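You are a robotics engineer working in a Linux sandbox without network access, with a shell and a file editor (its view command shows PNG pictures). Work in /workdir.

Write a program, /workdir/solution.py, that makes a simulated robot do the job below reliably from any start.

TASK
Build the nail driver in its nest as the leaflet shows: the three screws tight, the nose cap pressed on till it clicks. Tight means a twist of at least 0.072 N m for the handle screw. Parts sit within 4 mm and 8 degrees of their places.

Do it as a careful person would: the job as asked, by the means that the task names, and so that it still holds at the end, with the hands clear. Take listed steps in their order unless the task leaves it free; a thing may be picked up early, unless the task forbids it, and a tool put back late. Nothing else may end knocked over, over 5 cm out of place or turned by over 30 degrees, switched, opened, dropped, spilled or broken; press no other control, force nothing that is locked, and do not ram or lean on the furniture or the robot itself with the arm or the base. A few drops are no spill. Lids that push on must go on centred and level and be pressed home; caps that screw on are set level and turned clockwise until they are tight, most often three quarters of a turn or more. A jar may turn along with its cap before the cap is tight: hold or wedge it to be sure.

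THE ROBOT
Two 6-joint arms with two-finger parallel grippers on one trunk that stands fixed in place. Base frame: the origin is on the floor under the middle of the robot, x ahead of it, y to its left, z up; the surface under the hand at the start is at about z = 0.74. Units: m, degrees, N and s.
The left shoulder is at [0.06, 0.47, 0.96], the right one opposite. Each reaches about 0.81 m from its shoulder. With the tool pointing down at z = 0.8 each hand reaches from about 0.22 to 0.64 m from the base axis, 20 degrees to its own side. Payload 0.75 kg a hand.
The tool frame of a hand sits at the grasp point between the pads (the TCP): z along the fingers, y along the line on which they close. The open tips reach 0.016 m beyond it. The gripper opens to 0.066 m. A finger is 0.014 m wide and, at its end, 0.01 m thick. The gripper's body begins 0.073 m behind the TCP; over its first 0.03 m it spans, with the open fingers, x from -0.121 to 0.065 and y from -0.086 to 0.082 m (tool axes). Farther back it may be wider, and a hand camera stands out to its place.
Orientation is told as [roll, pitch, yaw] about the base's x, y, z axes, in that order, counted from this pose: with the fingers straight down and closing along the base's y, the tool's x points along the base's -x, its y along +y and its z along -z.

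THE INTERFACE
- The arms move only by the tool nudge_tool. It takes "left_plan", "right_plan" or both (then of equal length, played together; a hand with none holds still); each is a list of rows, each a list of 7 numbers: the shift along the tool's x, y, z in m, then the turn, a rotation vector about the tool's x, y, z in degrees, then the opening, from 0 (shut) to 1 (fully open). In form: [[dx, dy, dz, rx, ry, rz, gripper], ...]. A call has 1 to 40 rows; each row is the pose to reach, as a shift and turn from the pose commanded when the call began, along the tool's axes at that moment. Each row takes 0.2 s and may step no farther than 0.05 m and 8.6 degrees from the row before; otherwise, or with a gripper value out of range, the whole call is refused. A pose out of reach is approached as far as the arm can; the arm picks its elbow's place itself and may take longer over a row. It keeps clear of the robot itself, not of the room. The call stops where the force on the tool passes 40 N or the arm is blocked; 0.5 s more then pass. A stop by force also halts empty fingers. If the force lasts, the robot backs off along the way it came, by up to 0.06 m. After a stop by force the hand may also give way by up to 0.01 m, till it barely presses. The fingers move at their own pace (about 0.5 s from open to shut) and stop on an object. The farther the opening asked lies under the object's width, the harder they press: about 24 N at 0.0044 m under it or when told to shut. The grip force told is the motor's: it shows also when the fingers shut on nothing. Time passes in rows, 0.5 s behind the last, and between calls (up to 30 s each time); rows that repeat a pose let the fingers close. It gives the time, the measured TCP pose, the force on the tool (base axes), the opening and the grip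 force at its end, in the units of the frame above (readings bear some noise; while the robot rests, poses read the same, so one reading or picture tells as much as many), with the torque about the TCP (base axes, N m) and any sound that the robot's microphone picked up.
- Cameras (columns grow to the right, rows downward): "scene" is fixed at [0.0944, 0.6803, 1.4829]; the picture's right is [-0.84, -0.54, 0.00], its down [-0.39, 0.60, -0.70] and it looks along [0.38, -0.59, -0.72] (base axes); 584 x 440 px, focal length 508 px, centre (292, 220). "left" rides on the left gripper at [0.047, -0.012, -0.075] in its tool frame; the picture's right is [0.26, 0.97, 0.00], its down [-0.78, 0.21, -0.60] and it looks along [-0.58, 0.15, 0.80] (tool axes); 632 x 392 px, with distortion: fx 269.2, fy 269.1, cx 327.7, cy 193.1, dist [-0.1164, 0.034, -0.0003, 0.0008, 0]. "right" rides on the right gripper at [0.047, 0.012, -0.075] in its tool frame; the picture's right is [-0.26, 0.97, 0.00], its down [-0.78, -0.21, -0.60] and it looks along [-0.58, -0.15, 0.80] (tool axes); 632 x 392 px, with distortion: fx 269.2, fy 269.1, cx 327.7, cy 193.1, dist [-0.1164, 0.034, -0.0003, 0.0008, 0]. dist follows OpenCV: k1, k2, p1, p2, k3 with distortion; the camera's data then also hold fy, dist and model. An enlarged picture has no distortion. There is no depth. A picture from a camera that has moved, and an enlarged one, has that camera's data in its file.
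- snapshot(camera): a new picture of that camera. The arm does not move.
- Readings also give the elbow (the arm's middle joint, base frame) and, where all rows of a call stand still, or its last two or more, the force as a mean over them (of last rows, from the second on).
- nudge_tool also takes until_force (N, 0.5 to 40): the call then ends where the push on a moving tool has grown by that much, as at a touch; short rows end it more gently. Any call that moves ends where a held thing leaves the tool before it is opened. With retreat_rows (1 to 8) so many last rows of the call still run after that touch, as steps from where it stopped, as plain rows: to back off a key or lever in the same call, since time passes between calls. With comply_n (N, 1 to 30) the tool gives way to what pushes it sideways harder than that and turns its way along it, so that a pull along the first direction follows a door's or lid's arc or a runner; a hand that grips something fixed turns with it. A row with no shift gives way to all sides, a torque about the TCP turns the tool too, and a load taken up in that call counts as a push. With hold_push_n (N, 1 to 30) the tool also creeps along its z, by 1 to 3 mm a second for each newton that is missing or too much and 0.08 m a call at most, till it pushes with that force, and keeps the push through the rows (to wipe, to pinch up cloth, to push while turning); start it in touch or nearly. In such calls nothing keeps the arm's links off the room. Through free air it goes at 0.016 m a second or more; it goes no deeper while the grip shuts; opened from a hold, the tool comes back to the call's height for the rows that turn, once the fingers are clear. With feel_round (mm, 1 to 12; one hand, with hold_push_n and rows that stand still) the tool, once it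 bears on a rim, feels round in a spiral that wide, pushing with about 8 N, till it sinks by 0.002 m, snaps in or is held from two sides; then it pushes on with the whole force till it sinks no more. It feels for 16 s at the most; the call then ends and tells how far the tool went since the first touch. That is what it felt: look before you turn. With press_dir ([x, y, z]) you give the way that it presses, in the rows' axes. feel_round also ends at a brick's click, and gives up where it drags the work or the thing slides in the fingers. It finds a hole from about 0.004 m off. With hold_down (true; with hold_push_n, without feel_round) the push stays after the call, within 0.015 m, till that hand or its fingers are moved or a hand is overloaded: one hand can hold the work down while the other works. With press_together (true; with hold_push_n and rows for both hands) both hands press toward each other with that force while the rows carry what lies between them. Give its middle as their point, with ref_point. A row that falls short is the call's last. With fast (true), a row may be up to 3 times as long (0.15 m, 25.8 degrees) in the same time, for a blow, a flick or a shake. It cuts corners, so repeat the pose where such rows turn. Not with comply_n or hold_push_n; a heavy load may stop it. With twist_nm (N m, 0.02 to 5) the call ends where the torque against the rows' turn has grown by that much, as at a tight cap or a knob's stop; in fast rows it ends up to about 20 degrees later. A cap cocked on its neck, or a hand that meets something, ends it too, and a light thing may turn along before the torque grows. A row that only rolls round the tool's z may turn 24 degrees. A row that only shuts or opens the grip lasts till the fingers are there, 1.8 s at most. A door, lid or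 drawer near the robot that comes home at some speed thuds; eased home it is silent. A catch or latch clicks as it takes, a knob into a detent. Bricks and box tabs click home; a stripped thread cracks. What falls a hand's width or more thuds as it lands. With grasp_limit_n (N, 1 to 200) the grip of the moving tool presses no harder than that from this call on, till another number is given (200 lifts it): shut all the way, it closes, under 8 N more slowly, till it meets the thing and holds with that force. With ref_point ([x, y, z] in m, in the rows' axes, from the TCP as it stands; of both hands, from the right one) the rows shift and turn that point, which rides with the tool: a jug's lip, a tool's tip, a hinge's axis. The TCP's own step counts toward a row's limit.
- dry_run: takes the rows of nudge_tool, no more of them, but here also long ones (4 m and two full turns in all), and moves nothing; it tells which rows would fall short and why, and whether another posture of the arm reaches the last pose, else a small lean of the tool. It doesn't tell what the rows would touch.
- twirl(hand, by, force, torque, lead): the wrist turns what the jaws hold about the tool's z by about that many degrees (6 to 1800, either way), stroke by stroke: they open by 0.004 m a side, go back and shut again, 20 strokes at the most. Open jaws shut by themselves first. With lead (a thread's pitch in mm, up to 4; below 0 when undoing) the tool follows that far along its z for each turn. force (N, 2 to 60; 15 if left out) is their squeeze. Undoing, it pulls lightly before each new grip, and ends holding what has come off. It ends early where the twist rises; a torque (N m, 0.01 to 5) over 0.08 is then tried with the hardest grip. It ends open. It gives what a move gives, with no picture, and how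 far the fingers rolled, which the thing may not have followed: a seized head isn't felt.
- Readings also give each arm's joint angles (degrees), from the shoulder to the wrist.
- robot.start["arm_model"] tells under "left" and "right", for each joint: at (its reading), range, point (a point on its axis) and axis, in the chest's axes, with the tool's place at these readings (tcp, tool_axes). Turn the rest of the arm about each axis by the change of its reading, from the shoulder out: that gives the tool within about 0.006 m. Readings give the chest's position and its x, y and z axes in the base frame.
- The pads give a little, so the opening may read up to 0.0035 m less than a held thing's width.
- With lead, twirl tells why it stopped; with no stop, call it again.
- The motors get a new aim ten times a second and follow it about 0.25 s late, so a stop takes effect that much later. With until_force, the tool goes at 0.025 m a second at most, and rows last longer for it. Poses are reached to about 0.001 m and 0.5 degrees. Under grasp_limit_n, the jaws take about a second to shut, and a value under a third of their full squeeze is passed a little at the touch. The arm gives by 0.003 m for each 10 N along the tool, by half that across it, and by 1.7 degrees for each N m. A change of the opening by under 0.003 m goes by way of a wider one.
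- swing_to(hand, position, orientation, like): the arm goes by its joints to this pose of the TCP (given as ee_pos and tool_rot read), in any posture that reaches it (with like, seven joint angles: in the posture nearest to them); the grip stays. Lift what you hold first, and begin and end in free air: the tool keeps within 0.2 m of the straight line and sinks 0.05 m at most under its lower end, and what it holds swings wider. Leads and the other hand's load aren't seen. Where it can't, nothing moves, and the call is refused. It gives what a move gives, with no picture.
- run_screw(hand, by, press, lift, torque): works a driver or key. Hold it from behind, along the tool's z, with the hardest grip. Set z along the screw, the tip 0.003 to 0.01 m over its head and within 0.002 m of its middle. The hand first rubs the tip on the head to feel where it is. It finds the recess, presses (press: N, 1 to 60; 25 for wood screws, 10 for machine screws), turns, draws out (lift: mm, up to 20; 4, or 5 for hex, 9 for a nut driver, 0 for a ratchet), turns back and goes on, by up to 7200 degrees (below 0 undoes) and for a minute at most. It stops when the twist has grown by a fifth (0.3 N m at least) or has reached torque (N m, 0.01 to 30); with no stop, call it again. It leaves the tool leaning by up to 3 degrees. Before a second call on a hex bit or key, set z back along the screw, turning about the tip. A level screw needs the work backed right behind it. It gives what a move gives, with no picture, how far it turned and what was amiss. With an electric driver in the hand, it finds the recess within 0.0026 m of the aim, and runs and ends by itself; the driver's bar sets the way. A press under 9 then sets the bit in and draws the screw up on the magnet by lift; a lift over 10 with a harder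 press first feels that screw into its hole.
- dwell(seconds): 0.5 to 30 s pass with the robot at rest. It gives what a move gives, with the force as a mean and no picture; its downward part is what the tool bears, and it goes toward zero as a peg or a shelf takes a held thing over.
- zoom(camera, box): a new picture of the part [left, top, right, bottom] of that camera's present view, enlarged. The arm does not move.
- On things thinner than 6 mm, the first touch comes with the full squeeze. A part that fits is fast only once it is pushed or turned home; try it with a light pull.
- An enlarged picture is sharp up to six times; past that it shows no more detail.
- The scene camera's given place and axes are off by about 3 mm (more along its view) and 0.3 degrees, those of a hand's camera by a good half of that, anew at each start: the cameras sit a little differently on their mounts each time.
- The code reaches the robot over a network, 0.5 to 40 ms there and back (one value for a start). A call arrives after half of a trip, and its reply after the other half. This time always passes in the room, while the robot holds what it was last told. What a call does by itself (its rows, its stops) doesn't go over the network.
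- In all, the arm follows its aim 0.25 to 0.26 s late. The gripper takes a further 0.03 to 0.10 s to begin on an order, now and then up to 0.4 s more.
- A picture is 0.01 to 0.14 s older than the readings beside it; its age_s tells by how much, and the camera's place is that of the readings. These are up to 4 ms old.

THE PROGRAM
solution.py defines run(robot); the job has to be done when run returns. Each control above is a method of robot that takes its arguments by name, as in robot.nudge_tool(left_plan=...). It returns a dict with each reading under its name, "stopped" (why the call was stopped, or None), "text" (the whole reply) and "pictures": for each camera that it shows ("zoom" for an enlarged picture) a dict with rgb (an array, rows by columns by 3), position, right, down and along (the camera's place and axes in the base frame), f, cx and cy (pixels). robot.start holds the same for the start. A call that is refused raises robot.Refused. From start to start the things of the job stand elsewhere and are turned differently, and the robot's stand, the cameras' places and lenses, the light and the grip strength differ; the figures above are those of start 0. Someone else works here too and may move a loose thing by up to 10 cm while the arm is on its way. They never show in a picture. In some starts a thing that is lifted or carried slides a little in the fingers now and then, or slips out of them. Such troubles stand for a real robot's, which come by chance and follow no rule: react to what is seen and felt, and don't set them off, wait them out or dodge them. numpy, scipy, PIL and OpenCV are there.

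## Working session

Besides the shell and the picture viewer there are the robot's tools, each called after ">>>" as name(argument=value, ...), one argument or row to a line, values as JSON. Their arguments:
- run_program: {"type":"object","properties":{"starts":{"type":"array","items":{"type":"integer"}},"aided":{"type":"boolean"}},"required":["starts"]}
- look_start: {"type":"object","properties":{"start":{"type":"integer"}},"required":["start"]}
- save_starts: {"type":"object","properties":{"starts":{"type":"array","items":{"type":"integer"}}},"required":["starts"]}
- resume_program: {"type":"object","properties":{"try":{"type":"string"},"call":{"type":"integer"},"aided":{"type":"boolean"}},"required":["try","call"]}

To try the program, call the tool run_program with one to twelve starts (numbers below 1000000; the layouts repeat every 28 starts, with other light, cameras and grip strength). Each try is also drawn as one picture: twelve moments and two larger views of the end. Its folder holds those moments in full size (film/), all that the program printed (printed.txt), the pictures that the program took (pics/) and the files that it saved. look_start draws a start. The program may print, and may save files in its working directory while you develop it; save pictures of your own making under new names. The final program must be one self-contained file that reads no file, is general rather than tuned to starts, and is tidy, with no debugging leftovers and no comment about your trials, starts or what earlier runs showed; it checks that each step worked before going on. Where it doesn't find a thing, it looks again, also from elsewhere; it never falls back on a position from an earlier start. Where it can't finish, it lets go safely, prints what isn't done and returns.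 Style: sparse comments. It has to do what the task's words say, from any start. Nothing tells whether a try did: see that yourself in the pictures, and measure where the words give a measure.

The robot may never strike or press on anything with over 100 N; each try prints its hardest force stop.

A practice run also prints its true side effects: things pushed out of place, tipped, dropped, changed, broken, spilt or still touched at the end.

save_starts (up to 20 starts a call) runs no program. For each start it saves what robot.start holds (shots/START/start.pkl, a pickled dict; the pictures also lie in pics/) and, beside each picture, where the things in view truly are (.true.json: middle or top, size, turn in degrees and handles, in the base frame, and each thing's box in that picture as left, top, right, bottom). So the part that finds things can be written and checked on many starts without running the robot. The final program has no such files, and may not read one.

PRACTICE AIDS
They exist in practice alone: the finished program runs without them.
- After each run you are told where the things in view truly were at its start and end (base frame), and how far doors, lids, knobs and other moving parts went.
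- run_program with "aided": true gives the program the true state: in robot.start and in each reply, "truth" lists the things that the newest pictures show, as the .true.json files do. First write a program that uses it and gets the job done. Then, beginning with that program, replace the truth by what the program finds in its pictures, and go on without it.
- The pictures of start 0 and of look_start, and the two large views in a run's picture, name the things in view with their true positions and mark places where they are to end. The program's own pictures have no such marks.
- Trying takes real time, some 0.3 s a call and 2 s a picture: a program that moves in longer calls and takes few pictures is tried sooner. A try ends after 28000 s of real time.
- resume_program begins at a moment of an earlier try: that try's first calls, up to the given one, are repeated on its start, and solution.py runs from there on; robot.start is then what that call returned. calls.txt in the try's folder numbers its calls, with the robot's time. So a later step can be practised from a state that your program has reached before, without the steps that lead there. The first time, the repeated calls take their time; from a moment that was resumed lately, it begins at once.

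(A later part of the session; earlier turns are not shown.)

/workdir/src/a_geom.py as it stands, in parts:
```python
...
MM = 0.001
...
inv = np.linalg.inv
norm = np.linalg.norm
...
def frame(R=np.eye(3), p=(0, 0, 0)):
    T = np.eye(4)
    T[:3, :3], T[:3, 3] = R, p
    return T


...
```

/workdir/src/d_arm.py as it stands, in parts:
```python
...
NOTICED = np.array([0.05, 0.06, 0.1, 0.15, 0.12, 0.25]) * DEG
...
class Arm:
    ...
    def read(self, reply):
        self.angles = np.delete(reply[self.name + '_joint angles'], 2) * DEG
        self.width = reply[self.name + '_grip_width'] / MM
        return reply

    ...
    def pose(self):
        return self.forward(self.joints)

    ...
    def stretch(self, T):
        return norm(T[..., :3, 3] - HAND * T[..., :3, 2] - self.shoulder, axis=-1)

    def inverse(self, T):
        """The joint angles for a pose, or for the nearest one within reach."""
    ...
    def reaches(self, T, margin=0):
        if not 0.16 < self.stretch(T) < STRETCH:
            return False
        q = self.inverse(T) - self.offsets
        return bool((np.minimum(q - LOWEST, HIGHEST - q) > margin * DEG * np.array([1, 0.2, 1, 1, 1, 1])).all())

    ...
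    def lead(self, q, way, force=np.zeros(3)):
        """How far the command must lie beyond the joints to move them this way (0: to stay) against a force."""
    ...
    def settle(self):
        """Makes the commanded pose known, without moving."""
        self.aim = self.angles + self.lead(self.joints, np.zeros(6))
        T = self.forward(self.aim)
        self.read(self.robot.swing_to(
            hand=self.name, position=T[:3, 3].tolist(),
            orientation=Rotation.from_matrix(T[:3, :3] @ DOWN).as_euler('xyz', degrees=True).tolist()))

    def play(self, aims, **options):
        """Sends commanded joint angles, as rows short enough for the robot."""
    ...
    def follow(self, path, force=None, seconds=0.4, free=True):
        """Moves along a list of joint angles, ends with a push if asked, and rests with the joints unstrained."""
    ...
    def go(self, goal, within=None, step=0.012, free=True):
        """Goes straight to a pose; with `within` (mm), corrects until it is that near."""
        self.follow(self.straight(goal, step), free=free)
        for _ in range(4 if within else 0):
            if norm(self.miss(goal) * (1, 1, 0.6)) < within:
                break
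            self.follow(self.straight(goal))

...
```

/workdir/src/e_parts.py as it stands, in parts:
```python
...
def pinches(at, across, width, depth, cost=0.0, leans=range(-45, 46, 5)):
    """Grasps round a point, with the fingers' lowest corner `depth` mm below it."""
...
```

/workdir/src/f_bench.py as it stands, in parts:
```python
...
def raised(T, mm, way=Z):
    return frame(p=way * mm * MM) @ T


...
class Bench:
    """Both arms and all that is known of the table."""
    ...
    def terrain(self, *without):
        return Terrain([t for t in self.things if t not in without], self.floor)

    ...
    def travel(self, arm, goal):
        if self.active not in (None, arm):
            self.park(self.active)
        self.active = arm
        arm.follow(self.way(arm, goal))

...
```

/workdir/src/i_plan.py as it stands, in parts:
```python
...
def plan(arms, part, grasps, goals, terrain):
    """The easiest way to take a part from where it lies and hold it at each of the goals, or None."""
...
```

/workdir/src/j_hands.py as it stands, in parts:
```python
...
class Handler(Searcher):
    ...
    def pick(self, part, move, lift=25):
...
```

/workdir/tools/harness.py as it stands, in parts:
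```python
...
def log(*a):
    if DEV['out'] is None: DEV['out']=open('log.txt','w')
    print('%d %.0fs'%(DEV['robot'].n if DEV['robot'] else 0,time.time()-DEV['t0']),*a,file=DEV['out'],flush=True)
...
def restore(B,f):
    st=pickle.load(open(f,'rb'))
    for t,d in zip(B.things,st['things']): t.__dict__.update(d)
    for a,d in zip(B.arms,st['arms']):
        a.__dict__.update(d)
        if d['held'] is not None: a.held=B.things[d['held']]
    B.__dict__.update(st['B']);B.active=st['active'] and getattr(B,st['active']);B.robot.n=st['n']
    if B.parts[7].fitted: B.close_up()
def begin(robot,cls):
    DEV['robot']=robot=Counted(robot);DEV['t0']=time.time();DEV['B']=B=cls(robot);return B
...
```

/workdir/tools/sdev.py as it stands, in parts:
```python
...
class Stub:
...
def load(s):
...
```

```bash
cd /workdir; cat src/h_search.py src/i_plan.py src/j_hands.py
```

```text
class Searcher(Bench):
    """Looks round the table."""

    def shoot(self, arm, point, distance, choice=400, points=None, margin=20):
        """Goes to look at a point and takes a shot; None if the arm cannot get a view of it."""
        pose = self.vantage(arm, np.asarray(point), distance, choice)
        if pose is None:
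            return None
        arm.opening = SPAN
        self.travel(arm, pose)
        return self.shot(arm, points, margin)

    def nearer(self, point):
        return min(self.arms, key=lambda a: norm(a.shoulder - point) - 0.04 * (a is self.active))

    def overview(self, jog=0.0):
        spots = [(x + jog, y + jog, TABLE) for k, y in enumerate(np.arange(0.36, -0.5, -0.16))
                 for x in (0.32, 0.48, 0.64)[::(-1) ** k]] + [(0.52, -0.45 + jog, 0.85), (0.45, -0.3 + jog, 0.85)]
        shots = [self.shoot(self.left if y > -0.03 else self.right, (x, y, z), 0.39) for x, y, z in spots]
        return [shot for shot in shots if shot]

    def first_look(self):
        """Calibrates the cameras and the arms, and finds everything."""
        for arm in self.arms:
            arm.settle()
        self.park(self.right)
        driver = self.driver
        for jog in (0, 0.05, -0.05):
            self.shots += self.overview(jog)
            for arm in self.arms:
                self.find_fingers(arm, self.shots)
            survey = Survey(self, self.shots)
            if self.nest.pose is None:
                self.edge = survey.table_edge()
                self.nest.pose = survey.find_nest()
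            if self.nest.pose is None:
                continue
            for k in survey.best_views(NEST, self.nest.pose, 12):
                self.sight_nest(self.shots[k])
            survey = Survey(self, self.shots)
            self.leaflet.pose, driver.pose = survey.find_leaflet(), survey.find_driver()
            if self.leaflet.pose is not None and driver.pose is not None:
                break
        if self.nest.pose is None or driver.pose is None:
            raise Failed('the nest or the screwdriver was not found')
        if self.leaflet.pose is None:
            self.leaflet.pose = flat(self.nest.middle[0] + 0.25, self.nest.middle[1], TABLE, 0)
        self.rack.pose, self.floor = driver.pose, TABLE + 0.09
        for arm in (self.right, self.left):
            self.tune(arm)
        self.take_stock(self.shots)
        self.floor = TABLE + 0.04

    def tune(self, arm):
        """Finishes an arm's calibration with near views of the nest."""
        for distance in np.linspace(0.28, 0.19, 6):
            shot = self.shoot(arm, self.nest.middle, distance, 12, apply(self.nest.pose, NEST.corners), 15)
            if shot:
                self.shots.append(shot)
                self.sight_nest(shot)

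    def take_stock(self, shots):
        """Finds all that is missing in these shots."""
        if self.driver.pose is None and not self.held(self.driver):
            self.rack.pose = self.driver.pose = Survey(self, shots).find_driver()
        if self.board.pose is None and any(p.cradled for p in self.parts):
            self.board.pose = Survey(self, shots).find_board()
        for part in self.missing():
            if part.cradled:
                part.pose = None if self.board.pose is None else self.board.pose @ part.cradle
            elif part in self.halves:
                part.pose = Survey(self, shots).find_part(part)
        if self.stand.pose is None:
            self.stand.pose = Survey(self, shots).find_stand()
        small = [p for p in self.missing() if not p.cradled and p not in (*self.halves, self.driver)]
        for name in dict.fromkeys(p.name for p in small):
            alike, tried = [p for p in small if p.name == name], []
            for poses in Survey(self, shots).candidates(alike[0], 7):
                if not alike:
                    break
                middle = apply(poses[0], alike[0].shape.middle)
                if all(norm(point - middle) > 0.02 for point in tried):
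                    alike[0].pose = self.inspect(alike[0], middle)
                    tried.append(middle if alike[0].pose is None else alike[0].middle)
                    alike = [p for p in alike if p.pose is None]

    def held(self, part):
        return any(arm.held is part for arm in self.arms)

    def missing(self):
        return [p for p in self.parts if p.pose is None and not p.fitted and not self.held(p)]

    def inspect(self, part, point):
        """Looks closely for a small part round a point."""
        arm, size = self.nearer(point), np.ptp(part.shape.corners) / MM
        shots = [self.shoot(arm, point, 0.2, choice, point[None], 30 + size / 2) for choice in (200, 8, 8)]
        survey = Survey(self, [shot for shot in shots if shot])
        groups = survey.candidates(part, 3) if survey.views else []
        groups = [g for g in groups if norm(apply(g[0], part.shape.middle) - point) < (15 + size / 2) * MM]
        pose = survey.best(part.shape, groups, max(4, size / 7), part.shows)
        for v in survey.views if groups else (): show(v, part, survey.debug[1] if survey.debug[1] is not None else groups[0][0], survey.score)
        log('inspect', part.name, point / MM, len(groups), '%.2f' % (survey.score if groups else 0), pose is not None and pose[2, 2].round(1))
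        return pose

    def find(self, part, near):
        """Looks for a part round a place, then all over the table."""
        log('FIND', part.name, near / MM)
        for jog in (None, 0.04, -0.04):
            for thing in [self.board] + [p for p in self.parts if p.cradled] if part.cradled else [part]:
                thing.pose = None
            if jog is None:
                spots = [(near[0] + x, near[1] + y, TABLE) for x, y in ((0, 0), (.06, 0), (0, .06), (-.06, 0), (0, -.06))]
                shots = [shot for shot in (self.shoot(self.nearer(near), spot, 0.32) for spot in spots) if shot]
            else:
                shots = self.overview(jog)
            if shots:
                self.take_stock(shots)
            if part.pose is not None:
                return
        raise Failed('the %s was not found' % part.name)

# ---------------------------------------------------------------- choosing grasps

Stance = namedtuple('Stance', 'cost tool spin gap lift')
Move = namedtuple('Move', 'cost arm grasp pick places')


def way_out(T):
    """The steepest direction in which the fingers can leave what is between them."""
    return unit(Z - T[2, 1] * T[:3, 1])


def stance(arm, pose, spins, grasp, terrain, gaps, drop=0.0):
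    """The easiest way for an arm to have a part in this grasp at this pose, or up to `drop` mm over it."""
    tools = pose @ spins @ grasp.pose
    costs, best = arm.strain(tools), None
    for k in np.argsort(costs)[:np.isfinite(costs).sum()]:
        if best and best.cost < costs[k]:
            break
        T = tools[k]
        if not (arm.reaches(T, 4) and arm.reaches(raised(T, 45), 2)):
            continue
        for gap in gaps:
            lift = max(terrain.finger_lift(raised(T, h, way_out(T)), grasp.width + 2 * gap) for h in (0, 8, 20)) + 1
            cost = costs[k] + 0.3 * (gaps[0] - gap) + 0.25 * max(lift, 0)
            if lift <= drop and (not best or cost < best.cost) and terrain.body_lift(arm, raised(T, max(lift, 0))) < 0:
                best = Stance(cost, T, spins[k], gap, max(lift, 0))
    return best


def estimates(arm, grasps, pose, spins, picking):
    """For each grasp, the least strain of holding a part at this pose."""
    tools = np.array([g.skew @ g.pose if picking else g.pose for g in grasps])
    return arm.strain((pose @ spins)[:, None] @ tools).min(axis=0)


def ranked(arms, part, grasps, pose, goals):
    """(least cost, arm, grasp) for all ways to take a part from a pose to goals, the easiest first."""
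    options = []
    for arm in arms:
        least = estimates(arm, grasps, pose, part.spins, True)
        least += sum(estimates(arm, grasps, goal, part.plays, False) for goal in goals)
        options += [(cost + g.cost, arm, g) for cost, g in zip(least, grasps)]
    return sorted(options, key=lambda o: o[0])


def plan(arms, part, grasps, goals, terrain):
    """The easiest way to take a part from where it lies and hold it at each of the goals, or None."""
    best, limit = None, np.inf
    for least, arm, grasp in ranked(arms, part, grasps, part.pose, goals):
        if least >= limit:
            break
        gaps = (min(6, (SPAN - grasp.width) / 2), 3) if grasp.skew is STRAIGHT else (10,)
        stances = [stance(arm, part.pose, part.spins @ grasp.skew, grasp, terrain, gaps)]
        for goal in goals:
            stances.append(stances[-1] and stance(arm, goal, part.plays, grasp, terrain, (3,), part.drop))
        if stances[-1] and grasp.cost + sum(s.cost for s in stances) < limit:
            limit = grasp.cost + sum(s.cost for s in stances)
            best = Move(limit, arm, grasp, stances[0], stances[1:])
    return best

# ---------------------------------------------------------------- moving parts

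TIPS = frame(p=TIP * MM)


class Handler(Searcher):
    """Picks parts up and sets them in place, by sight."""

    def drift(self, view, anchors):
        """The correction of the hand's pose that the things in view ask for, and the camera's covariance after it."""
        camera, cov = view.pose, spread(2.5, 0.6)
        for things, reach in ((anchors, 9), (anchors[1:], 1))[:len(anchors)]:
            first = things[0]
            group, T = Group([(t.shape, inv(first.pose) @ t.pose) for t in things]), inv(camera) @ first.pose
            prior = carried(T, cov) + loose(group, first.pose, 0.3, 0.15)
            seen, seen_cov, share = view.track(group, [view.pose @ T], prior, reach)
            show(view, Thing(first.name, group), seen, share)
            if share > 0.45:
                T = inv(view.pose) @ seen
                camera, cov = first.pose @ inv(T), carried(inv(T), seen_cov)
        return camera @ inv(view.pose), cov

    def locate(self, arm, anchors=(), doubt=1.0):
        """Updates how the part lies in the fingers; gives the correction of the hand's pose."""
        part, hand = arm.held, arm.pose
        points = apply(hand @ arm.hold, part.shape.corners)
        own = self.view(arm, points, 30)
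        drift, own_cov = self.drift(own, anchors)
        pose = hand @ arm.hold
        cov = carried(inv(TIPS) @ arm.hold, spread(np.array([2, 0.5, 2]) * doubt, np.array([1.5, 4, 1.5]) * doubt))
        poses = [hand @ TIPS @ turn(Y, a * doubt) @ inv(TIPS) @ arm.hold for a in (0, -4, 4, -8, 8)]
        seen, seen_cov, share = own.track(part.shape, poses, cov, 3 * doubt)
        show(own, part, seen, share)
        shares = [share]
        if share > 0.45:
            pose, cov = seen, seen_cov
        if self.watcher:
            side = self.view(self.watcher, points[norm(points - apply(pose, part.lead), axis=1) < 0.1], 35)
            side_drift, side_cov = self.drift(side, anchors)
            there = inv(side_drift) @ drift
            cov = 2 * cov + carried(inv(own.pose) @ pose, own_cov) + carried(inv(side.pose) @ there @ pose, side_cov)
            seen, _, share = side.track(part.shape, [there @ pose], cov, 1 + 3 * doubt)
            show(side, part, seen, share)
            shares.append(share)
            if share > 0.45:
                pose = inv(there) @ seen
        DEV['held'] = np.array(shares), untwist(inv(hand @ TIPS) @ pose @ inv(arm.hold) @ TIPS) / U6
        arm.hold = inv(hand) @ pose
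        return drift

    def sight(self, arm, part):
        """Takes a close look at a part that is about to be picked; None if it is not there."""
        view = self.view(arm, apply(part.pose, part.shape.corners), 45 if part.cradled else 25)
        if part.cradled:
            drift = self.drift(view, [self.board])[0]
            poses, reach = [inv(drift) @ part.pose], 3
            cov = spread([1, 0.7, 0.5], [0.1, 0.5, 0.7])
        else:
            poses, reach = turned(part.shape, part.pose, (0, -5, 5)), 8
            cov = loose(part.shape, part.pose, 4, 4) + unsure(view, part.pose, 0.7, 0.2)
        seen, _, share = view.track(part.shape, poses, cov, reach)
        show(view, part, seen, share)
        log('sight', part.name, '%.2f' % share, untwist(inv(part.pose) @ seen) / U6)
        return seen if share > 0.4 else None

    def pick(self, part, move, lift=25):
        arm, grasp, stance = move.arm, move.grasp, move.pick
        arm.opening = grasp.width + 2 * stance.gap
        terrain, way = self.terrain(), way_out(stance.tool)
        height = next((h for h in range(35, 200, 5) if terrain.flight_lift(arm, raised(stance.tool, h, way)) < 0), 200)
        self.travel(arm, raised(stance.tool, height, way))
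        seen = self.sight(arm, part)
        if seen is None:
            raise Lost(part)
        pose = rested(part.shape, part.pose, seen)
        tool = pose @ stance.spin @ grasp.pose
        arm.go(raised(tool, 16, way), 1.2)
        if part.name == 'button spring':
            arm.go(raised(tool, 6, way), 0.8)
            arm.grip(13)
            arm.go(raised(tool, -4.5), step=0.003, free=False)
        else:
            arm.go(tool, 1.2, 0.005)
        miss = arm.miss(tool)
        arm.grip(0)
        log('pick miss', miss, 'width %.1f' % arm.width)
        if not grasp.width - 5 < arm.width < grasp.width + 2:
            arm.grip(grasp.width + 2 * stance.gap)
            arm.go(raised(tool, height, way))
            raise Lost(part)
        hold = inv(arm.pose) @ pose @ stance.spin
        hold = shift(y=-(hold @ grasp.pose)[1, 3] / MM) @ hold
        arm.take(part, hold)
        part.pose, part.cradled = None, False
        arm.go(raised(arm.pose, lift))
        self.locate(arm)
        log('lifted', *DEV['held'])

    def align(self, arm, target, anchors, back, within=0.9):
        """Brings the held part to a pose by sight; gives the way from true poses to the hand's own there."""
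        for _ in range(5):
            arm.go(back @ target @ inv(arm.hold), within)
            back = inv(self.locate(arm, anchors, 0.5))
            miss = arm.miss(back @ target @ inv(arm.hold))
            log('align', miss @ self.nest.pose[:3, :3], *DEV['held'])
            if norm(miss * (1, 1, 0.4)) < within:
                break
        return back

    def release(self, arm, pose):
        part, way = arm.held, way_out(arm.pose)
        arm.let_go(3)
        part.pose = pose
        if self.watcher: show(self.view(self.watcher, apply(pose, part.shape.corners), 35), part, pose, arm.width)
        arm.go(raised(arm.pose, 35, way), step=0.007)

    def insert(self, part, move, goal, anchors):
        """Lowers the held part along its route, and starts over where it catches on something."""
        arm, place = move.arm, move.places[0]
        route = [raised(raised(goal @ place.spin, x, self.nest.pose[:3, 0]), max(z, place.lift)) for x, z in part.route]
        tools = [T @ inv(arm.hold) for T in (raised(route[0], 8), route[-1], raised(route[0], 35))]
        self.travel(arm, tools[0])
        points = apply(route[0], part.lead) + np.outer((2, 8), Z * MM)
        with self.watching(arm, points, tools):
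            back = inv(self.locate(arm, anchors))
            log('over', self.watcher and self.watcher.name, *DEV['held'])
            for attempt in range(8):
                back = self.align(arm, route[0], anchors, back)
                for target in route[1:]:
                    arm.go(back @ target @ inv(arm.hold), step=0.004, free=False)
                    back = inv(self.locate(arm, anchors, 0.5))
                    high = (apply(arm.pose @ arm.hold, part.shape.corners) - apply(back @ target, part.shape.corners))[:, 2] / MM
                    log('step', arm.miss(back @ target @ inv(arm.hold)) @ self.nest.pose[:3, :3], 'high %.1f %.1f' % (high.min(), high.max()), *DEV['held'])
                    if high.max() > 3:
                        arm.go(raised(arm.pose, (route[0][2, 3] - target[2, 3]) / MM - high.min()))
                        break
                else:
                    break
            self.release(arm, goal)
            return self.check([a for a in (arm, self.watcher) if a], part, anchors)

    def set_down(self, part, move, pose):
        """Stands the held part on a level place."""
        arm, pose = move.arm, pose @ move.places[0].spin
        self.travel(arm, raised(pose, 25) @ inv(arm.hold))
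        self.locate(arm)
        arm.go(raised(pose, 5) @ inv(arm.hold), 1.0)
        self.locate(arm, doubt=0.5)
        log('set down', *DEV['held'])
        arm.go(raised(pose, -1) @ inv(arm.hold), step=0.002, free=False)
        log('set down', arm.miss(pose @ inv(arm.hold)))
        self.release(arm, rested(part.shape, pose, arm.pose @ arm.hold))

    def check(self, arms, part, anchors):
        """Where a part that was just set down lies."""
        pose, cov = part.pose, carried(frame(p=-part.shape.middle), spread(2, 3))
        for arm in arms:
            view = self.view(arm, apply(part.pose, part.shape.corners), 35)
            drift, camera_cov = self.drift(view, anchors)
            prior = cov + carried(inv(view.pose) @ inv(drift) @ pose, camera_cov)
            seen, seen_cov, share = view.track(part.shape, [inv(drift) @ pose], prior, 5)
            show(view, part, seen, share)
            if share > 0.45:
                pose, cov = drift @ seen, 2 * seen_cov
            log('check', part.name, '%.2f' % share, untwist(inv(part.pose) @ pose) / U6)
        return pose
```

```bash
cd /workdir; cat src/m_job.py tools/harness.py tools/main_dev.py tools/build.sh tools/brief.sh tools/ed.py tools/lay.py tools/vdev.py
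```

```text
# ---------------------------------------------------------------- the job

class Builder(Handler):
    """Follows the leaflet."""

    def footprint(self):
        """Points on the table plan that the work will cover."""
        half, tube = self.parts[:2]
        points = [apply(half.home, half.points), apply(tube.home, tube.points), apply(shift(35) @ self.cap.home, self.cap.points)]
        return cKDTree(apply(self.nest.pose, np.vstack(points))[:, :2])

    def stopover(self, part, goal):
        """A free and level place for a part on its way to a goal, and the move that takes it there."""
        terrain, work, options = self.terrain(part), self.footprint(), []
        for _ in range(1500):
            xy = self.nest.middle[:2] + self.random.normal(size=2) * (0.11, 0.16)
            ground = terrain.at(terrain.exact, xy)
            pose = placed(part.shape, xy, TABLE + PLATE * (ground > TABLE + MM), turn(Z, self.random.uniform(0, 360)))
            points = apply(pose, part.points)
            room = (points[::4, None] + circle((0, 0, 0), 0.014, n=8)).reshape(-1, 3)
            if (np.ptp(terrain.at(terrain.exact, room)) < MM and terrain.at(terrain.wide, room).max() < TABLE + PLATE + MM
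                    and self.on_table(room - 0.02 * X).all() and work.query(points[:, :2])[0].min() > 0.038):
                legs = (part.spares, part.pose, [pose]), (part.grasps, pose, [goal])
                far = 2 * norm(xy - part.middle[:2]) + 2 * norm(xy - goal[:2, 3])
                options.append((far + sum(ranked(self.arms, part, *leg)[0][0] for leg in legs), pose))
            if len(options) > 100:
                break
        for cost, pose in sorted(options, key=lambda o: o[0])[:12]:
            move = np.isfinite(cost) and plan(self.arms, part, part.spares, [pose], terrain)
            if move and move.places[0].lift == 0:
                return cost, pose, move
        return np.inf, None, None

    def put_aside(self, part, goal):
        cost, pose, move = self.stopover(part, goal)
        log('ASIDE', part.name, '%.1f' % cost, move and (move.arm.name, apply(inv(self.nest.pose) @ pose, part.shape.middle) / MM))
        if move is None:
            raise Failed('the %s is out of reach' % part.name)
        self.pick(part, move)
        self.set_down(part, move, pose)
        log('TRUTH', tr(part))
        near, part.pose = part.middle, None
        part.pose = None if part in self.halves else self.inspect(part, near)
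        if part.pose is None:
            self.find(part, near)

    def persist(self, part, step, tries=6):
        """Repeats a step with a part until it says that it has worked."""
        for _ in range(tries):
            try:
                if part.pose is None:
                    self.find(part, self.nest.middle)
                if step():
                    return
            except Lost:
                log('LOST', part.name, tr(part))
                self.find(part, self.active.pose[:3, 3] if part.pose is None else part.middle)
        raise Failed('the %s would not go into its place' % part.name)

    def clear_away(self, screw):
        if self.footprint().query(apply(screw.pose, screw.points)[:, :2])[0].min() > 0.024:
            return True
        self.put_aside(screw, self.nest.pose @ screw.home)
        return False

    def assign_holes(self):
        screws = [s for s in self.screws if not s.fitted]
        homes = min(itertools.permutations(s.home for s in screws), key=lambda homes: sum(
            min(ranked(self.arms, s, s.grasps, s.pose, [self.nest.pose @ home])[0][0], 10)
            for s, home in zip(screws, homes) if s.pose is not None))
        for screw, home in zip(screws, homes):
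            screw.home = home

    def fit(self, part):
        half = self.halves[0]
        goal = (self.nest if part is half else half).pose @ part.home
        move = plan(self.arms, part, part.grasps, [goal], self.terrain(part))
        log('PLAN', part.name, move and (move.arm.name, round(float(move.cost), 2), move.pick.gap, round(float(move.places[0].lift), 1), move.pick.tool[2, :3], move.places[0].tool[2, :3]))
        if move is None:
            self.put_aside(part, goal)
            return False
        self.pick(part, move)
        seen = self.insert(part, move, goal, [self.nest] + [half] * (part is not half))
        log('TRUTH', tr(part))
        if part is half:
            half.pose = rested(half.shape, half.pose, seen)
        elif part.name == 'screw':
            part.pose = raised(goal, 4.8)
        part.fitted = True
        return True

    def build(self):
        self.first_look()
        log('FOUND', [t.name for t in self.things if t.pose is None])
        checkpoint(self, 'looked')
        self.assign_holes()
        for screw in self.screws:
            self.persist(screw, lambda: self.clear_away(screw))
        for part in self.parts[:8]:
            checkpoint(self, part.name.replace(' ', '_'))
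            self.persist(part, lambda: self.fit(part))
        self.close_up()
        for k, screw in enumerate(self.screws):
            checkpoint(self, 'screw%d' % k)
            self.assign_holes()
            self.persist(screw, lambda: self.fit(screw))
        checkpoint(self, 'driver')

    def close_up(self):
        """From here on the two halves are one thing, and hide what is inside."""
        half = self.halves[0]
        half.shape, half.relief = CLOSED, (None, [])
        for part in self.parts[2:6] + self.halves[1:]:
            part.pose = None

# ---- development harness
import pickle, os, time, traceback
np.set_printoptions(precision=2,suppress=True,linewidth=200)
U6=np.r_[[MM]*3,[DEG]*3]
class Counted:
    def __init__(s,r): s.r,s.n,s.start,s.truth,s.t=r,0,r.start,[],0;s.Refused=r.Refused;s.start={**pickle.load(open('/workdir/shots/0/start.pkl','rb')),**r.start}
    def __getattr__(s,name):
        f=getattr(s.r,name)
        def g(**k):
            out=f(**k);s.n+=1;s.t=out.get('time',s.t);s.last=out
            if out.get('truth') and out.get('pictures'): s.truth=out['truth']
            return out
        return g
DEV=dict(robot=None,view=None,im=None,k=0,t0=time.time(),out=None)
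def log(*a):
    if DEV['out'] is None: DEV['out']=open('log.txt','w')
    print('%d %.0fs'%(DEV['robot'].n if DEV['robot'] else 0,time.time()-DEV['t0']),*a,file=DEV['out'],flush=True)
def show(view,thing,pose,share):
    if not hasattr(view,'dev'):
        view.dev=D={};D['k']=0;DEV['i']=DEV.get('i',0)+1;D['name']='v%04d_%03d'%(DEV['robot'].n,DEV['i'])
        D['im']=np.clip(view.rgb*float(min(2.2,110/np.median(view.rgb[...,0]))),0,255).astype(np.uint8)
        D['rec']=dict(rgb=cv2.imencode('.png',view.rgb)[1],f=view.f,centre=view.centre,pose=view.pose,fits=[],
            blockers=[(next((t.name for t in DEV['B'].things if t.shape is s),99. if s is PALM else float(abs(s.solids[0].corners[:,1]).min()*2000-.2)),view.pose@inv(b)) for s,b,_,_ in view.blockers])
    D=view.dev;im=D['im'];col=[(0,255,0),(0,255,255),(255,255,0),(255,0,255)][D['k']%4];D['k']+=1
    for p in view.edges(thing.shape,inv(view.pose)@pose,4)[1]: im[int(round(p[1])),int(round(p[0]))]=col
    cv2.putText(im,'%s %.2f'%(thing.name,share),(3,14+14*D['k']),0,.45,col,1)
    cv2.imwrite(D['name']+'.png',im[...,::-1]);D['rec']['fits'].append((thing.name,pose,share));pickle.dump(D['rec'],open(D['name']+'.pkl','wb'))
def checkpoint(B,name):
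    st=dict(things=[{k:v for k,v in t.__dict__.items() if k in('pose','fitted','cradled','state','home')} for t in B.things],
      arms=[{k:(B.things.index(v) if k=='held' and v else v) for k,v in a.__dict__.items() if k!='robot'} for a in B.arms],
      B={k:v for k,v in B.__dict__.items() if k in('floor','edge','random','memo')},active=B.active and B.active.name,n=B.robot.n)
    pickle.dump(st,open('state_%s.pkl'%name,'wb'));log('CHECKPOINT',name)
def restore(B,f):
    st=pickle.load(open(f,'rb'))
    for t,d in zip(B.things,st['things']): t.__dict__.update(d)
    for a,d in zip(B.arms,st['arms']):
        a.__dict__.update(d)
        if d['held'] is not None: a.held=B.things[d['held']]
    B.__dict__.update(st['B']);B.active=st['active'] and getattr(B,st['active']);B.robot.n=st['n']
    if B.parts[7].fitted: B.close_up()
def begin(robot,cls):
    DEV['robot']=robot=Counted(robot);DEV['t0']=time.time();DEV['B']=B=cls(robot);return B
def tr(part):
    name={'pegged half':'pegged','drilled half':'drilled','ram':'brass','button':'release','screw':'handle screw','driver':'electric','tube':'nail tube'}.get(part.name,part.name)
    return [(t['centre'],t.get('tilt'),t.get('yaw')) for t in DEV['robot'].truth if name in t['name'] and 'centre' in t]
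def run(robot):
    B=begin(robot,Builder)
    try: B.build()
    except Exception: log(traceback.format_exc())
#!/bin/sh
cd /workdir; cat src/[a-y]_*.py "$@" > solution.py; python3 -m py_compile solution.py
#!/bin/sh
# brief log of a run folder
grep -v '\^\^\|~~~\|^[0-9]* [0-9]*s \(align\|step\|over\|fingers\|lifted\|sight\|CHECK\)' $1/log.txt | cut -c1-${2:-150}
def sub(f,a,b,n=1):
    p='/workdir/src/'+f;s=open(p).read();assert a in s,(f,a);open(p,'w').write(s.replace(a,b,n))
def between(f,a,b,new):
    p='/workdir/src/'+f;s=open(p).read();i=s.index(a);j=s.index(b,i) if b else len(s);open(p,'w').write(s[:i]+new+s[j:])
exec(open('/workdir/tools/sdev.py').read())
NAMES={'pegged half':'pegged handle half','drilled half':'drilled handle half','button':'release button','screw':'handle screw'}
def nestof(s):
    T=truth(s)
    if 'screw stand' in T:
        c=T['screw stand'][0]['centre'];return flat(c[0]+.1,c[1]+.35,.746,-np.pi/2)
    p=pickle.load(open(f'/workdir/shots/{s}/start.pkl','rb'))['pictures']['scene'];v=View(p,campose(p));best=[]
    for x in (.362,.412,.462):
        for y in np.arange(-.035,.166,.05):
            N=flat(x,y,.746,-np.pi/2);best.append((v.track(NEST,[N],unsure(v,N,4,.4),10)[2],x,y))
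    b=max(best);return flat(b[1],b[2],.746,-np.pi/2)
def layout(s):
    T=truth(s)
    for k in LOGS:
        if k%28==s: T={**T,**load(k)[1]}
    B=Bench(Stub());B.nest.pose=nestof(s);B.floor=TABLE+.04;B.edge=B.nest.pose[0,3]-.168
    if 'works board' in T:
        t=T['works board'][0];B.board.pose=flat(*t['centre'][:2],TABLE,t['yaw']*DEG)
    if 'electric cross screwdriver' in T:
        t=T['electric cross screwdriver'][0];B.rack.pose=B.part('driver').pose=flat(*t['centre'][:2],TABLE+.006,t['yaw']*DEG)
    B.leaflet.pose=flat(B.nest.middle[0]+.27,B.nest.middle[1],TABLE,0)
    B.stand.pose=flat(B.nest.pose[0,3]-.1,B.nest.pose[1,3]-.35,TABLE,-np.pi/2)
    k=0
    for p in B.parts:
        if p.cradled: p.pose=None if B.board.pose is None else B.board.pose@p.cradle
        elif p.name=='screw':
            L=T.get('handle screw',[])
            if k<len(L):
                t=L[k];p.pose=placed(p.shape,t['centre'][:2],max(TABLE,t['foot_top_z'][0]),turn(Z,t['yaw'])@turn(Y,85.5 if t['tilt']>45 else 0))
            k+=1
        elif p.name in NAMES and NAMES[p.name] in T: p.pose=truepose(T[NAMES[p.name]][0],p.name)
    return B,T
exec(open('/workdir/tools/sdev.py').read())
BB=Bench(Stub())
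def loadview(f):
    r=pickle.load(open(f,'rb'));bl=[]
    for n,T in r['blockers']:
        bl.append((BB.part(n).shape if isinstance(n,str) else (PALM if n>70 else fingers(n)),T))
    v=View(dict(rgb=cv2.imdecode(r['rgb'],1),f=r['f'],cx=r['centre'][0]+.5,cy=r['centre'][1]+.5),r['pose'],bl)
    v.rec=r;return v
def rawview(f):
    j=json.load(open(f.replace('.png','.json')));j=j.get('camera',j) if isinstance(j.get('camera'),dict) else j
    p=dict(j,rgb=cv2.imread(f)[...,::-1].copy());return View(p,campose(p))
```

```bash
cd /workdir; ls /tmp/*.py; cat /tmp/x5.py; ls runs | tail -40 | tr '\n' ' '; tail -30 runs/031_start58/log.txt | cut -c1-200
```

```text
/tmp/a.py
/tmp/a1.py
/tmp/a2.py
/tmp/a3.py
/tmp/a4.py
/tmp/a5.py
/tmp/a6.py
/tmp/a7.py
/tmp/a8.py
/tmp/aid.py
/tmp/b.py
/tmp/c.py
/tmp/d.py
/tmp/e.py
/tmp/f.py
/tmp/h.py
/tmp/h2.py
/tmp/p.py
/tmp/p1.py
/tmp/p2.py
/tmp/p3.py
/tmp/p4.py
/tmp/p5.py
/tmp/p6.py
/tmp/t.py
/tmp/t1.py
/tmp/t2.py
/tmp/t3.py
/tmp/x1.py
/tmp/x2.py
/tmp/x3.py
/tmp/x4.py
/tmp/x5.py
/tmp/x6.py
/tmp/x_collect.py
def run(robot):
    B=begin(robot,Handler)
    try:
        restore(B,'/workdir/runs/027_start3/state_over.pkl')
        half=B.parts[0];half.shape=CLOSED;part=B.part('driver');screw=B.parts[10];arm=B.right;B.watcher=B.left
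        head=apply(screw.pose,4*MM*Z)
        def state(tag,r=None):
            v=B.view(B.left,head[None],16)
            sh=[t for t in B.robot.truth if 'shaft' in t['name']][0];sc=min([t for t in B.robot.truth if t['name']=='handle screw'],key=lambda t:norm(t['centre']-head))
            show(v,screw,screw.pose,0)
            log(tag,B.robot.t,(arm.pose@arm.hold)[:3,3]/MM,np.array(sh['pivot'])/MM,sh['axis'][:2],sh['now'],np.array(sc['centre'])/MM,sc['yaw'],r and r['right_ft_force'],r and [l for l in r['text'].split('\n') if not l.startswith(('left','right','chest','time'))],r and [k for k in r if not k.startswith(('left','right','chest','time'))])
            return np.array(sh['pivot']),np.array(sc['centre'])
        p,c=state('start')
        bias=np.array([-0.3,3.8,4.3])*MM
        head=np.r_[c[:2],.7885]+bias
        R=(arm.pose@arm.hold)[:3,:3];R=rot(np.cross(R[:,2],Z))@R
        tool=frame(R,head)@inv(arm.hold)
        for k in range(6):
            arm.go(raised(tool,3),1.2,0.005)
            arm.go(raised(tool,-4.5),step=0.003,free=False)
            m=arm.miss(tool);log('touch',m);state('touch')
            if m[2]>1 and norm(m[:2])<1.3: break
        checkpoint(B,'touch')
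        q0=arm.joints;q=arm.inverse(raised(arm.pose,-5));way=np.sign(q-q0)*(abs(q-q0)>NOTICED)
        for F,n in ((4,2),(7,3),(10,6),(13,3),(16,3),(20,3),(24,3)):
            r=arm.play([q+arm.lead(q,way,-F*Z)-arm.offsets]);state('F%d'%F,r)
            for _ in range(n-1):
                r=arm.read(B.robot.dwell(seconds=0.5));state('F%d'%F,r)
        arm.follow([arm.joints]);state('relaxed')
        arm.go(raised(tool,10));state('up')
    except Exception:
        log(traceback.format_exc())
014_start31 014_start32 014_start35 014_start36 014_start39 014_start43 014_start44 014_start49 014_start52 014_start55 015_start3 016_start3 017_start3 018_start3 019_start3 020_start3 021_start3 022_start3 023_start3 024_start3 025_start3 026_start3 027_start3 028_start3 029_start58 030_start58 030_start63 030_start64 030_start66 030_start67 030_start69 030_start71 030_start72 030_start75 030_start77 030_start80 030_start82 031_start58 031_start66 031_start77 683 1050s step [-0.11 -0.04 -1.59] high 1.4 1.8 [0.88 0.81] [ 0.16  0.12  0.08  0.45  2.28 -0.02]
686 1057s step [ 0.48 -1.36  0.16] high -0.2 -0.1 [0.8  0.59] [-0.07 -0.09  0.03 -0.08 -0.18 -0.  ]
690 1061s check screw 0.50 [-1.27  1.91  1.48 -0.75 -0.95  0.01]
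691 1062s check screw 0.41 [-1.27  1.91  1.48 -0.75 -0.95  0.01]
692 1065s TRUTH [([0.334, -0.094, 0.76], 0, -95.0), ([0.384, -0.117, 0.774], 0, 140.0), ([0.336, -0.143, 0.76], 0, 123.0)]
692 1065s CHECKPOINT screw1
692 1068s PLAN screw ('right', 1.23, 6, 4.0, array([-0.17,  0.  , -0.98]), array([-0.17,  0.  , -0.98]))
694 1073s sight screw 0.73 [ 0.38 -0.22 -0.16 -0.01 -0.02  5.56]
698 1078s pick miss [ 0.28  0.14 -0.87] width 8.1
700 1081s lifted [0.97] [-0.5  -0.26  0.24  0.2  -0.37 -0.14]
704 1093s over left [0.87 0.73] [ 1.06  0.19 -2.19  0.13 -0.13 -0.16]
709 1101s align [-0.42  0.38  1.02] [0.86 0.87] [ 0.55  0.2  -1.03  0.04 -0.69  0.03]
712 1106s step [ 0.93 -1.54  0.46] high -0.8 -0.2 [0.87 0.52] [-0.1  -0.01 -0.32  0.7  -3.68 -0.1 ]
715 1117s step [ 1.19 -1.23 -2.59] high 2.5 2.7 [0.75 0.67] [-0.12  0.03 -0.12  0.47 -1.16 -0.01]
719 1122s check screw 0.71 [-1.8   1.7   1.83 -0.52 -0.68 -0.26]
720 1123s check screw 0.70 [-0.85  0.58  5.07 -0.63 -1.19  0.06]
721 1127s TRUTH [([0.334, -0.094, 0.76], 0, -95.0), ([0.384, -0.117, 0.774], 0, 140.0), ([0.406, 0.006, 0.774], 0, -8.0)]
721 1127s CHECKPOINT screw2
721 1129s PLAN screw ('right', 1.0, 6, 4.0, array([ 0.,  0., -1.]), array([ 0.,  0., -1.]))
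723 1133s sight screw 0.83 [ 0.71 -0.06 -0.02  0.06 -0.01 -5.13]
727 1138s pick miss [ 0.34 -0.08 -1.39] width 8.1
729 1142s lifted [0.75] [ 0.21 -0.13  0.27 -0.24 -3.62 -0.  ]
733 1157s over left [0.94 0.68] [ 0.63  0.52 -2.12  0.31  3.1  -0.08]
737 1162s align [0.05 0.34 0.36] [0.92 0.71] [ 0.1   0.46 -0.24  0.12  0.07  0.06]
740 1167s step [-1.25  0.55  0.41] high -0.5 -0.3 [0.92 0.79] [-0.25 -0.87  0.29  0.02 -1.64 -0.1 ]
743 1176s step [-0.03 -0.51  0.72] high -0.8 -0.7 [0.82 0.44] [-0.08  0.07  0.09  0.15 -0.18  0.01]
747 1182s check screw 0.93 [ 0.5  -0.55  1.22  0.52  0.57 -0.07]
748 1183s check screw 0.74 [-0.53 -0.23  4.42  0.95  1.59  0.31]
749 1186s TRUTH [([0.318, -0.01, 0.774], 0, -177.0), ([0.384, -0.117, 0.774], 0, 140.0), ([0.406, 0.006, 0.774], 0, -8.0)]
749 1186s CHECKPOINT driver
```

```bash
cd /workdir; ls -t /tmp/x*.py | head -3; cat /tmp/x6.py; cat runs/028*/log.txt | cut -c1-220 | tail -50
```

```text
/tmp/x3.py
/tmp/x5.py
/tmp/x6.py
def tr(B,name): return [(t['centre'],t.get('tilt'),t.get('yaw')) for t in B.robot.truth if name in t['name']]
def run(robot):
    B=begin(robot,Handler)
    for c in ('scene','right'):
        B.robot.snapshot(camera=c);log(tr(B,'handle screw'))
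640 2s start 0 [365.09  39.34 798.58] [365.  35. 794.] [0.0, 0.01] -0.0 [368.  39. 774.] -46.0 None None None
642 10s touch [-0.5  -1.08  1.91]
643 11s touch 1024.4 [368.2   43.88 790.89] [368.  40. 787.] [0.0, 0.01] -0.0 [368.  40. 774.] -47.0 None None None
643 11s CHECKPOINT touch
645 15s F4 1025.2 [368.64  44.91 791.4 ] [368.  40. 787.] [0.0, 0.01] -20.2 [368.  40. 774.] -67.0 [1.2, -1.2, 12.0] [] ['stopped', 'text', 'truth', 'pictures']
647 20s F4 1026.3 [367.87  44.44 789.89] [368.  40. 786.] [0.0, 0.01] -468.0 [368.  40. 773.] -152.0 [0.7, -0.9, 9.9] [] ['stopped', 'text', 'truth', 'pictures']
649 23s F7 1027.2 [367.91  44.73 789.27] [368.  40. 785.] [0.0, 0.01] -812.3 [368.  40. 772.] -136.0 [-1.5, -3.0, 15.0] [] ['stopped', 'text', 'truth', 'pictures']
651 28s F7 1028.2 [367.83  44.56 787.42] [368.  40. 783.] [0.0, 0.01] -1599.9 [368.  40. 771.] 160.0 [-0.4, -0.3, 13.8] [] ['stopped', 'text', 'truth', 'pictures']
653 33s F7 1029.3 [368.15  44.6  786.6 ] [368.  40. 782.] [0.0, 0.01] -2217.4 [368.  40. 769.] -64.0 [-1.2, -1.7, 12.6] [] ['stopped', 'text', 'truth', 'pictures']
655 36s F10 1030.1 [368.1   43.88 785.19] [368.  39. 782.] [0.0, 0.01] -2420.4 [368.  39. 769.] -116.0 [-3.4, -6.4, 19.6] [] ['stopped', 'text', 'truth', 'pictures']
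657 39s F10 1031.1 [369.37  43.6  785.67] [368.  39. 782.] [0.0, 0.01] -2721.0 [368.  39. 769.] -116.0 [-0.9, 2.2, 10.3] [] ['stopped', 'text', 'truth', 'pictures']
659 42s F10 1032.2 [369.02  42.91 783.43] [368.  39. 781.] [0.0, 0.01] -3103.9 [368.  39. 769.] -117.0 [-0.5, -2.1, 16.3] [] ['stopped', 'text', 'truth', 'pictures']
661 45s F10 1033.3 [369.02  42.91 783.43] [368.  39. 781.] [0.0, 0.01] -3370.8 [368.  39. 769.] -117.0 [-1.1, 0.0, 14.2] [] ['stopped', 'text', 'truth', 'pictures']
663 49s F10 1034.5 [368.12  43.23 782.42] [368.  39. 781.] [0.0, 0.01] -3643.9 [368.  40. 769.] -117.0 [-0.4, -1.1, 14.2] [] ['stopped', 'text', 'truth', 'pictures']
665 53s F10 1035.5 [368.12  43.23 782.42] [368.  39. 782.] [0.0, 0.01] -3920.1 [368.  39. 769.] -118.0 [-0.1, -3.4, 22.3] [] ['stopped', 'text', 'truth', 'pictures']
667 56s F13 1036.4 [368.37  43.74 782.81] [368.  39. 782.] [0.0, 0.01] -4154.8 [368.  39. 769.] -118.0 [2.7, -0.4, 17.5] [] ['stopped', 'text', 'truth', 'pictures']
669 59s F13 1037.5 [368.21  42.41 779.81] [367.  39. 781.] [0.0, 0.0] -4543.8 [367.  39. 769.] -118.0 [3.4, 2.6, 17.2] [] ['stopped', 'text', 'truth', 'pictures']
671 63s F13 1038.6 [368.34  42.67 780.01] [368.  39. 782.] [0.0, 0.0] -4927.7 [367.  39. 769.] -119.0 [3.2, 1.6, 17.9] [] ['stopped', 'text', 'truth', 'pictures']
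673 66s F16 1039.4 [368.53  41.61 779.34] [368.  39. 782.] [0.0, -0.01] -5241.2 [368.  39. 769.] -119.0 [6.5, 6.1, 22.1] [] ['stopped', 'text', 'truth', 'pictures']
675 71s F16 1040.4 [368.61  38.95 775.5 ] [367.  39. 781.] [0.01, -0.02] -5806.8 [367.  39. 769.] -119.0 [4.2, 1.8, 21.4] [] ['stopped', 'text', 'truth', 'pictures']
677 75s F16 1041.5 [369.48  38.18 774.49] [367.  39. 781.] [0.01, -0.02] -6256.0 [367.  39. 769.] -119.0 [2.9, 2.0, 19.3] [] ['stopped', 'text', 'truth', 'pictures']
679 78s F20 1042.4 [369.39  37.67 773.83] [367.  39. 782.] [0.01, -0.03] -6681.7 [367.  39. 769.] -119.0 [9.6, 9.9, 16.8] [] ['stopped', 'text', 'truth', 'pictures']
681 83s F20 1043.5 [368.48  34.22 768.64] [367.  39. 782.] [0.01, -0.04] -7359.6 [367.  39. 769.] -120.0 [0.9, -2.1, 27.0] [] ['stopped', 'text', 'truth', 'pictures']
683 87s F20 1044.6 [368.76  32.93 766.44] [367.  40. 782.] [0.01, -0.05] -8029.4 [367.  40. 769.] -126.0 [1.4, -4.2, 21.7] [] ['stopped', 'text', 'truth', 'pictures']
685 90s F24 1045.4 [368.76  30.91 763.05] [367.  39. 781.] [0.01, -0.06] -8500.2 [367.  39. 769.] -125.0 [6.2, 8.3, 11.6] [] ['stopped', 'text', 'truth', 'pictures']
687 94s F24 1046.4 [368.22  28.05 758.4 ] [367.  40. 782.] [0.01, -0.07] -9188.0 [367.  40. 769.] -126.0 [4.7, -1.7, 28.6] [] ['stopped', 'text', 'truth', 'pictures']
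689 98s F24 1047.5 [367.59  26.11 754.32] [367.  40. 781.] [0.01, -0.08] -9862.3 [367.  40. 769.] -127.0 [5.9, -0.9, 24.9] [] ['stopped', 'text', 'truth', 'pictures']
691 102s relaxed 1049.3 [367.67  25.72 753.77] [367.  40. 782.] [0.01, -0.08] -10211.6 [367.  40. 769.] -133.0 None None None
693 105s up 1051.7 [367.3   42.16 802.29] [366.  55. 831.] [0.0, -0.13] -10211.6 [367.  40. 769.] -133.0 None None None
```

```bash
cd /workdir; cat /tmp/x3.py | head -60; python3 - <<'E'
exec(open('/workdir/tools/sdev.py').read())
import pickle
st=pickle.load(open('runs/031_start58/state_driver.pkl','rb'))
B=Bench(Stub())
for t,d in zip(B.things,st['things']): t.__dict__.update(d)
print(st['active'], B.driver.pose, B.nest.pose)
arm=B.right
for z in (150,160,175):
  for g in pinches((0,0,z),X,41,0,0,(0,)):
    T=B.driver.pose@g.pose
    print(z,arm.stretch(T),arm.stretch(raised(T,80)),arm.reaches(T),arm.reaches(raised(T,80)),[round(arm.stretch(raised(s.pose,10)@g.pose),3) for s in B.screws])
E
cat tools/sdev.py | head -20; python3 -c "
import json;print([t for t in json.load(open('/workdir/shots/2/pics/000_scene.true.json'))][:40])" | cut -c1-2500
```

```text
def tr(B,name): return [(t['centre'],t.get('tilt'),t.get('yaw')) for t in B.robot.truth if name in t['name']]
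def put(B,part,goal,anchors):
    move=plan(B.arms,part,part.pose,[goal],B.terrain(part))
    log('PLAN',part.name,move and (move.arm.name,round(float(move.cost),2),move.pick.gap,round(float(move.places[0].lift),1),move.places[0].tool[2,:3]))
    B.pick(part,move);seen=B.insert(part,move,goal,anchors)
    log('TRUTH',tr(B,{'pegged half':'pegged','drilled half':'drilled','ram':'brass','button':'release','screw':'handle screw'}.get(part.name,part.name)))
    return seen
def run(robot):
    B=begin(robot,Handler)
    try:
        B.first_look()
        checkpoint(B,'looked')
        half=B.parts[0]
        for part in [B.parts[k] for k in (0,1,7)]:
            seen=put(B,part,(B.nest.pose if part is half else half.pose)@part.home,[B.nest]+[half]*(part is not half))
            if part is half: half.pose=rested(half.shape,half.pose,seen)
            checkpoint(B,part.name.replace(' ','_'))
        half.shape=CLOSED;half.relief=None,[]
        B.parts[7].pose=None
        for part in B.parts[8:11]:
            part.pose=rested(part.shape,raised(half.pose@part.home,4.8),put(B,part,half.pose@part.home,[B.nest,half]))
        checkpoint(B,'screws')
    except Exception:
        log(traceback.format_exc())
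right [[-0.19  0.98  0.    0.39]
 [-0.98 -0.19  0.   -0.43]
 [ 0.    0.    1.    0.75]
 [ 0.    0.    0.    1.  ]] [[-0.    1.    0.    0.41]
 [-1.   -0.    0.    0.01]
 [ 0.    0.    1.    0.75]
 [ 0.    0.    0.    1.  ]]
150 0.3656528592251293 0.40571666647983806 True True [np.float64(0.515), np.float64(0.618), np.float64(0.561)]
150 0.37068599141751085 0.41025858215664773 True True [np.float64(0.519), np.float64(0.621), np.float64(0.564)]
160 0.36995271787015194 0.41154466763586206 True True [np.float64(0.519), np.float64(0.621), np.float64(0.565)]
160 0.3749281320909154 0.41602296118505633 True True [np.float64(0.523), np.float64(0.624), np.float64(0.568)]
175 0.37680832456238567 0.42058116156042014 True True [np.float64(0.526), np.float64(0.626), np.float64(0.571)]
175 0.38169438590734195 0.4249642387697851 True True [np.float64(0.529), np.float64(0.63), np.float64(0.573)]
exec(open('/workdir/tools/dev.py').read())
class Stub:
    def __init__(s): s.start=pickle.load(open('/workdir/shots/0/start.pkl','rb'))
LOGS={int(f.split('start')[1].split('/')[0]):f for f in sorted(glob.glob('/workdir/runs/01[34]_start*/log.pkl'))}
def load(s):
    log=pickle.load(open(LOGS[s],'rb'));B=Bench(Stub());T={}
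    for l in log:
        a=getattr(B,l['arm']);a.mount=l['mount'];p=l['pic']
        if p['rgb'].ndim<3: p['rgb']=cv2.imdecode(p['rgb'],1)
        B.shots.append(Shot(a,l['angles'],l['width'],p))
        for t in l['truth']:
            L=T.setdefault(t['name'],[])
            if not any(np.allclose(t['centre'],u['centre'],atol=.003) for u in L): L.append(t)
    return B,T
def truenest(T):
    st=T['striker stand'][0]['centre'] if 'striker stand' in T else T['rusty striker'][0]['centre']
    return flat(st[0]+.02,st[1]-.515,.746,-np.pi/2)
def calibrated(s):
    B,T=load(s);f='/tmp/cal%d.pkl'%s
    import os
['time_s', 'things']
```

```bash
cd /workdir; cat > /tmp/x7.py <<'E'
def run(robot):
    B=begin(robot,Builder)
    try:
        restore(B,'/workdir/runs/031_start58/state_driver.pkl')
        part,arm=B.driver,B.right
        part.grasps=pinches((0,0,160),X,41,0,0,(0,))
        goals=[raised(B.screws[k].pose,10) for k in (0,2)]
        move=plan([arm],part,part.grasps,goals,B.terrain(part))
        log(move)
        B.pick(part,move,85)
        def truth():
            B.robot.zoom(camera='scene',box=[0,0,584,440])
            sh=[t for t in B.robot.truth if 'shaft' in t['name']][0];sc=min([t for t in B.robot.truth if t['name']=='handle screw'],key=lambda t:norm(t['centre']-screw.middle))
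            return sh,sc
        def state(tag,r=None):
            sh,sc=truth()
            log(tag,B.robot.t,(arm.pose@arm.hold)[:3,3]/MM,np.array(sh['pivot'])/MM,sh['axis'][:2],sh['now'],np.array(sc['centre'])/MM,sc['yaw'],r and r['right_ft_force'],r and r['right_moment'],r and r['stopped'],r and [l for l in r['text'].split('\n') if not l.startswith(('left','right','chest','time'))])
            return np.array(sh['pivot']),np.array(sc['centre'])
        def over(h):
            for _ in range(4):
                p,c=state('over')
                d=c+(14.5+h)*MM*Z-p
                if norm(d[:2])<1.1*MM and abs(d[2])<2*MM: break
                arm.go(frame(p=d)@arm.pose,0.8)
        for k,place in zip((0,2),move.places):
            screw=B.screws[k]
            B.travel(arm,raised(screw.pose,22)@place.spin@inv(arm.hold))
            log(truth())
            over(6)
            if k==0:
                for _ in range(2):
                    r=arm.read(B.robot.run_screw(hand='right',by=3000,press=10));state('run_screw',r);arm.settle();over(5)
                r=arm.read(B.robot.run_screw(hand='right',by=3000,press=20));state('run_screw20',r);arm.settle()
            else:
                for j in range(6):
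                    over(3);arm.go(raised(arm.pose,-7.5),step=0.003,free=False)
                    p,c=state('touch')
                    if norm((p-c)[:2])<1.2*MM and p[2]-c[2]<14*MM: break
                q0=arm.joints;q=arm.inverse(raised(arm.pose,-5));way=np.sign(q-q0)*(abs(q-q0)>NOTICED)
                for F,n in ((4,3),(7,4),(10,4)):
                    r=arm.play([q+arm.lead(q,way,-F*Z)-arm.offsets]);state('F%d'%F,r)
                    for _ in range(n-1):
                        r=arm.read(B.robot.dwell(seconds=0.5));state('F%d'%F,r)
                arm.follow([arm.joints]);state('relaxed')
                arm.go(raised(arm.pose,10));over(5)
                r=arm.read(B.robot.run_screw(hand='right',by=3000,press=10));state('run_screw',r);arm.settle()
            arm.go(raised(arm.pose,15));state('up')
    except Exception:
        log(traceback.format_exc())
E
tools/build.sh tools/harness.py /tmp/x7.py
```

```text
(no output)
```

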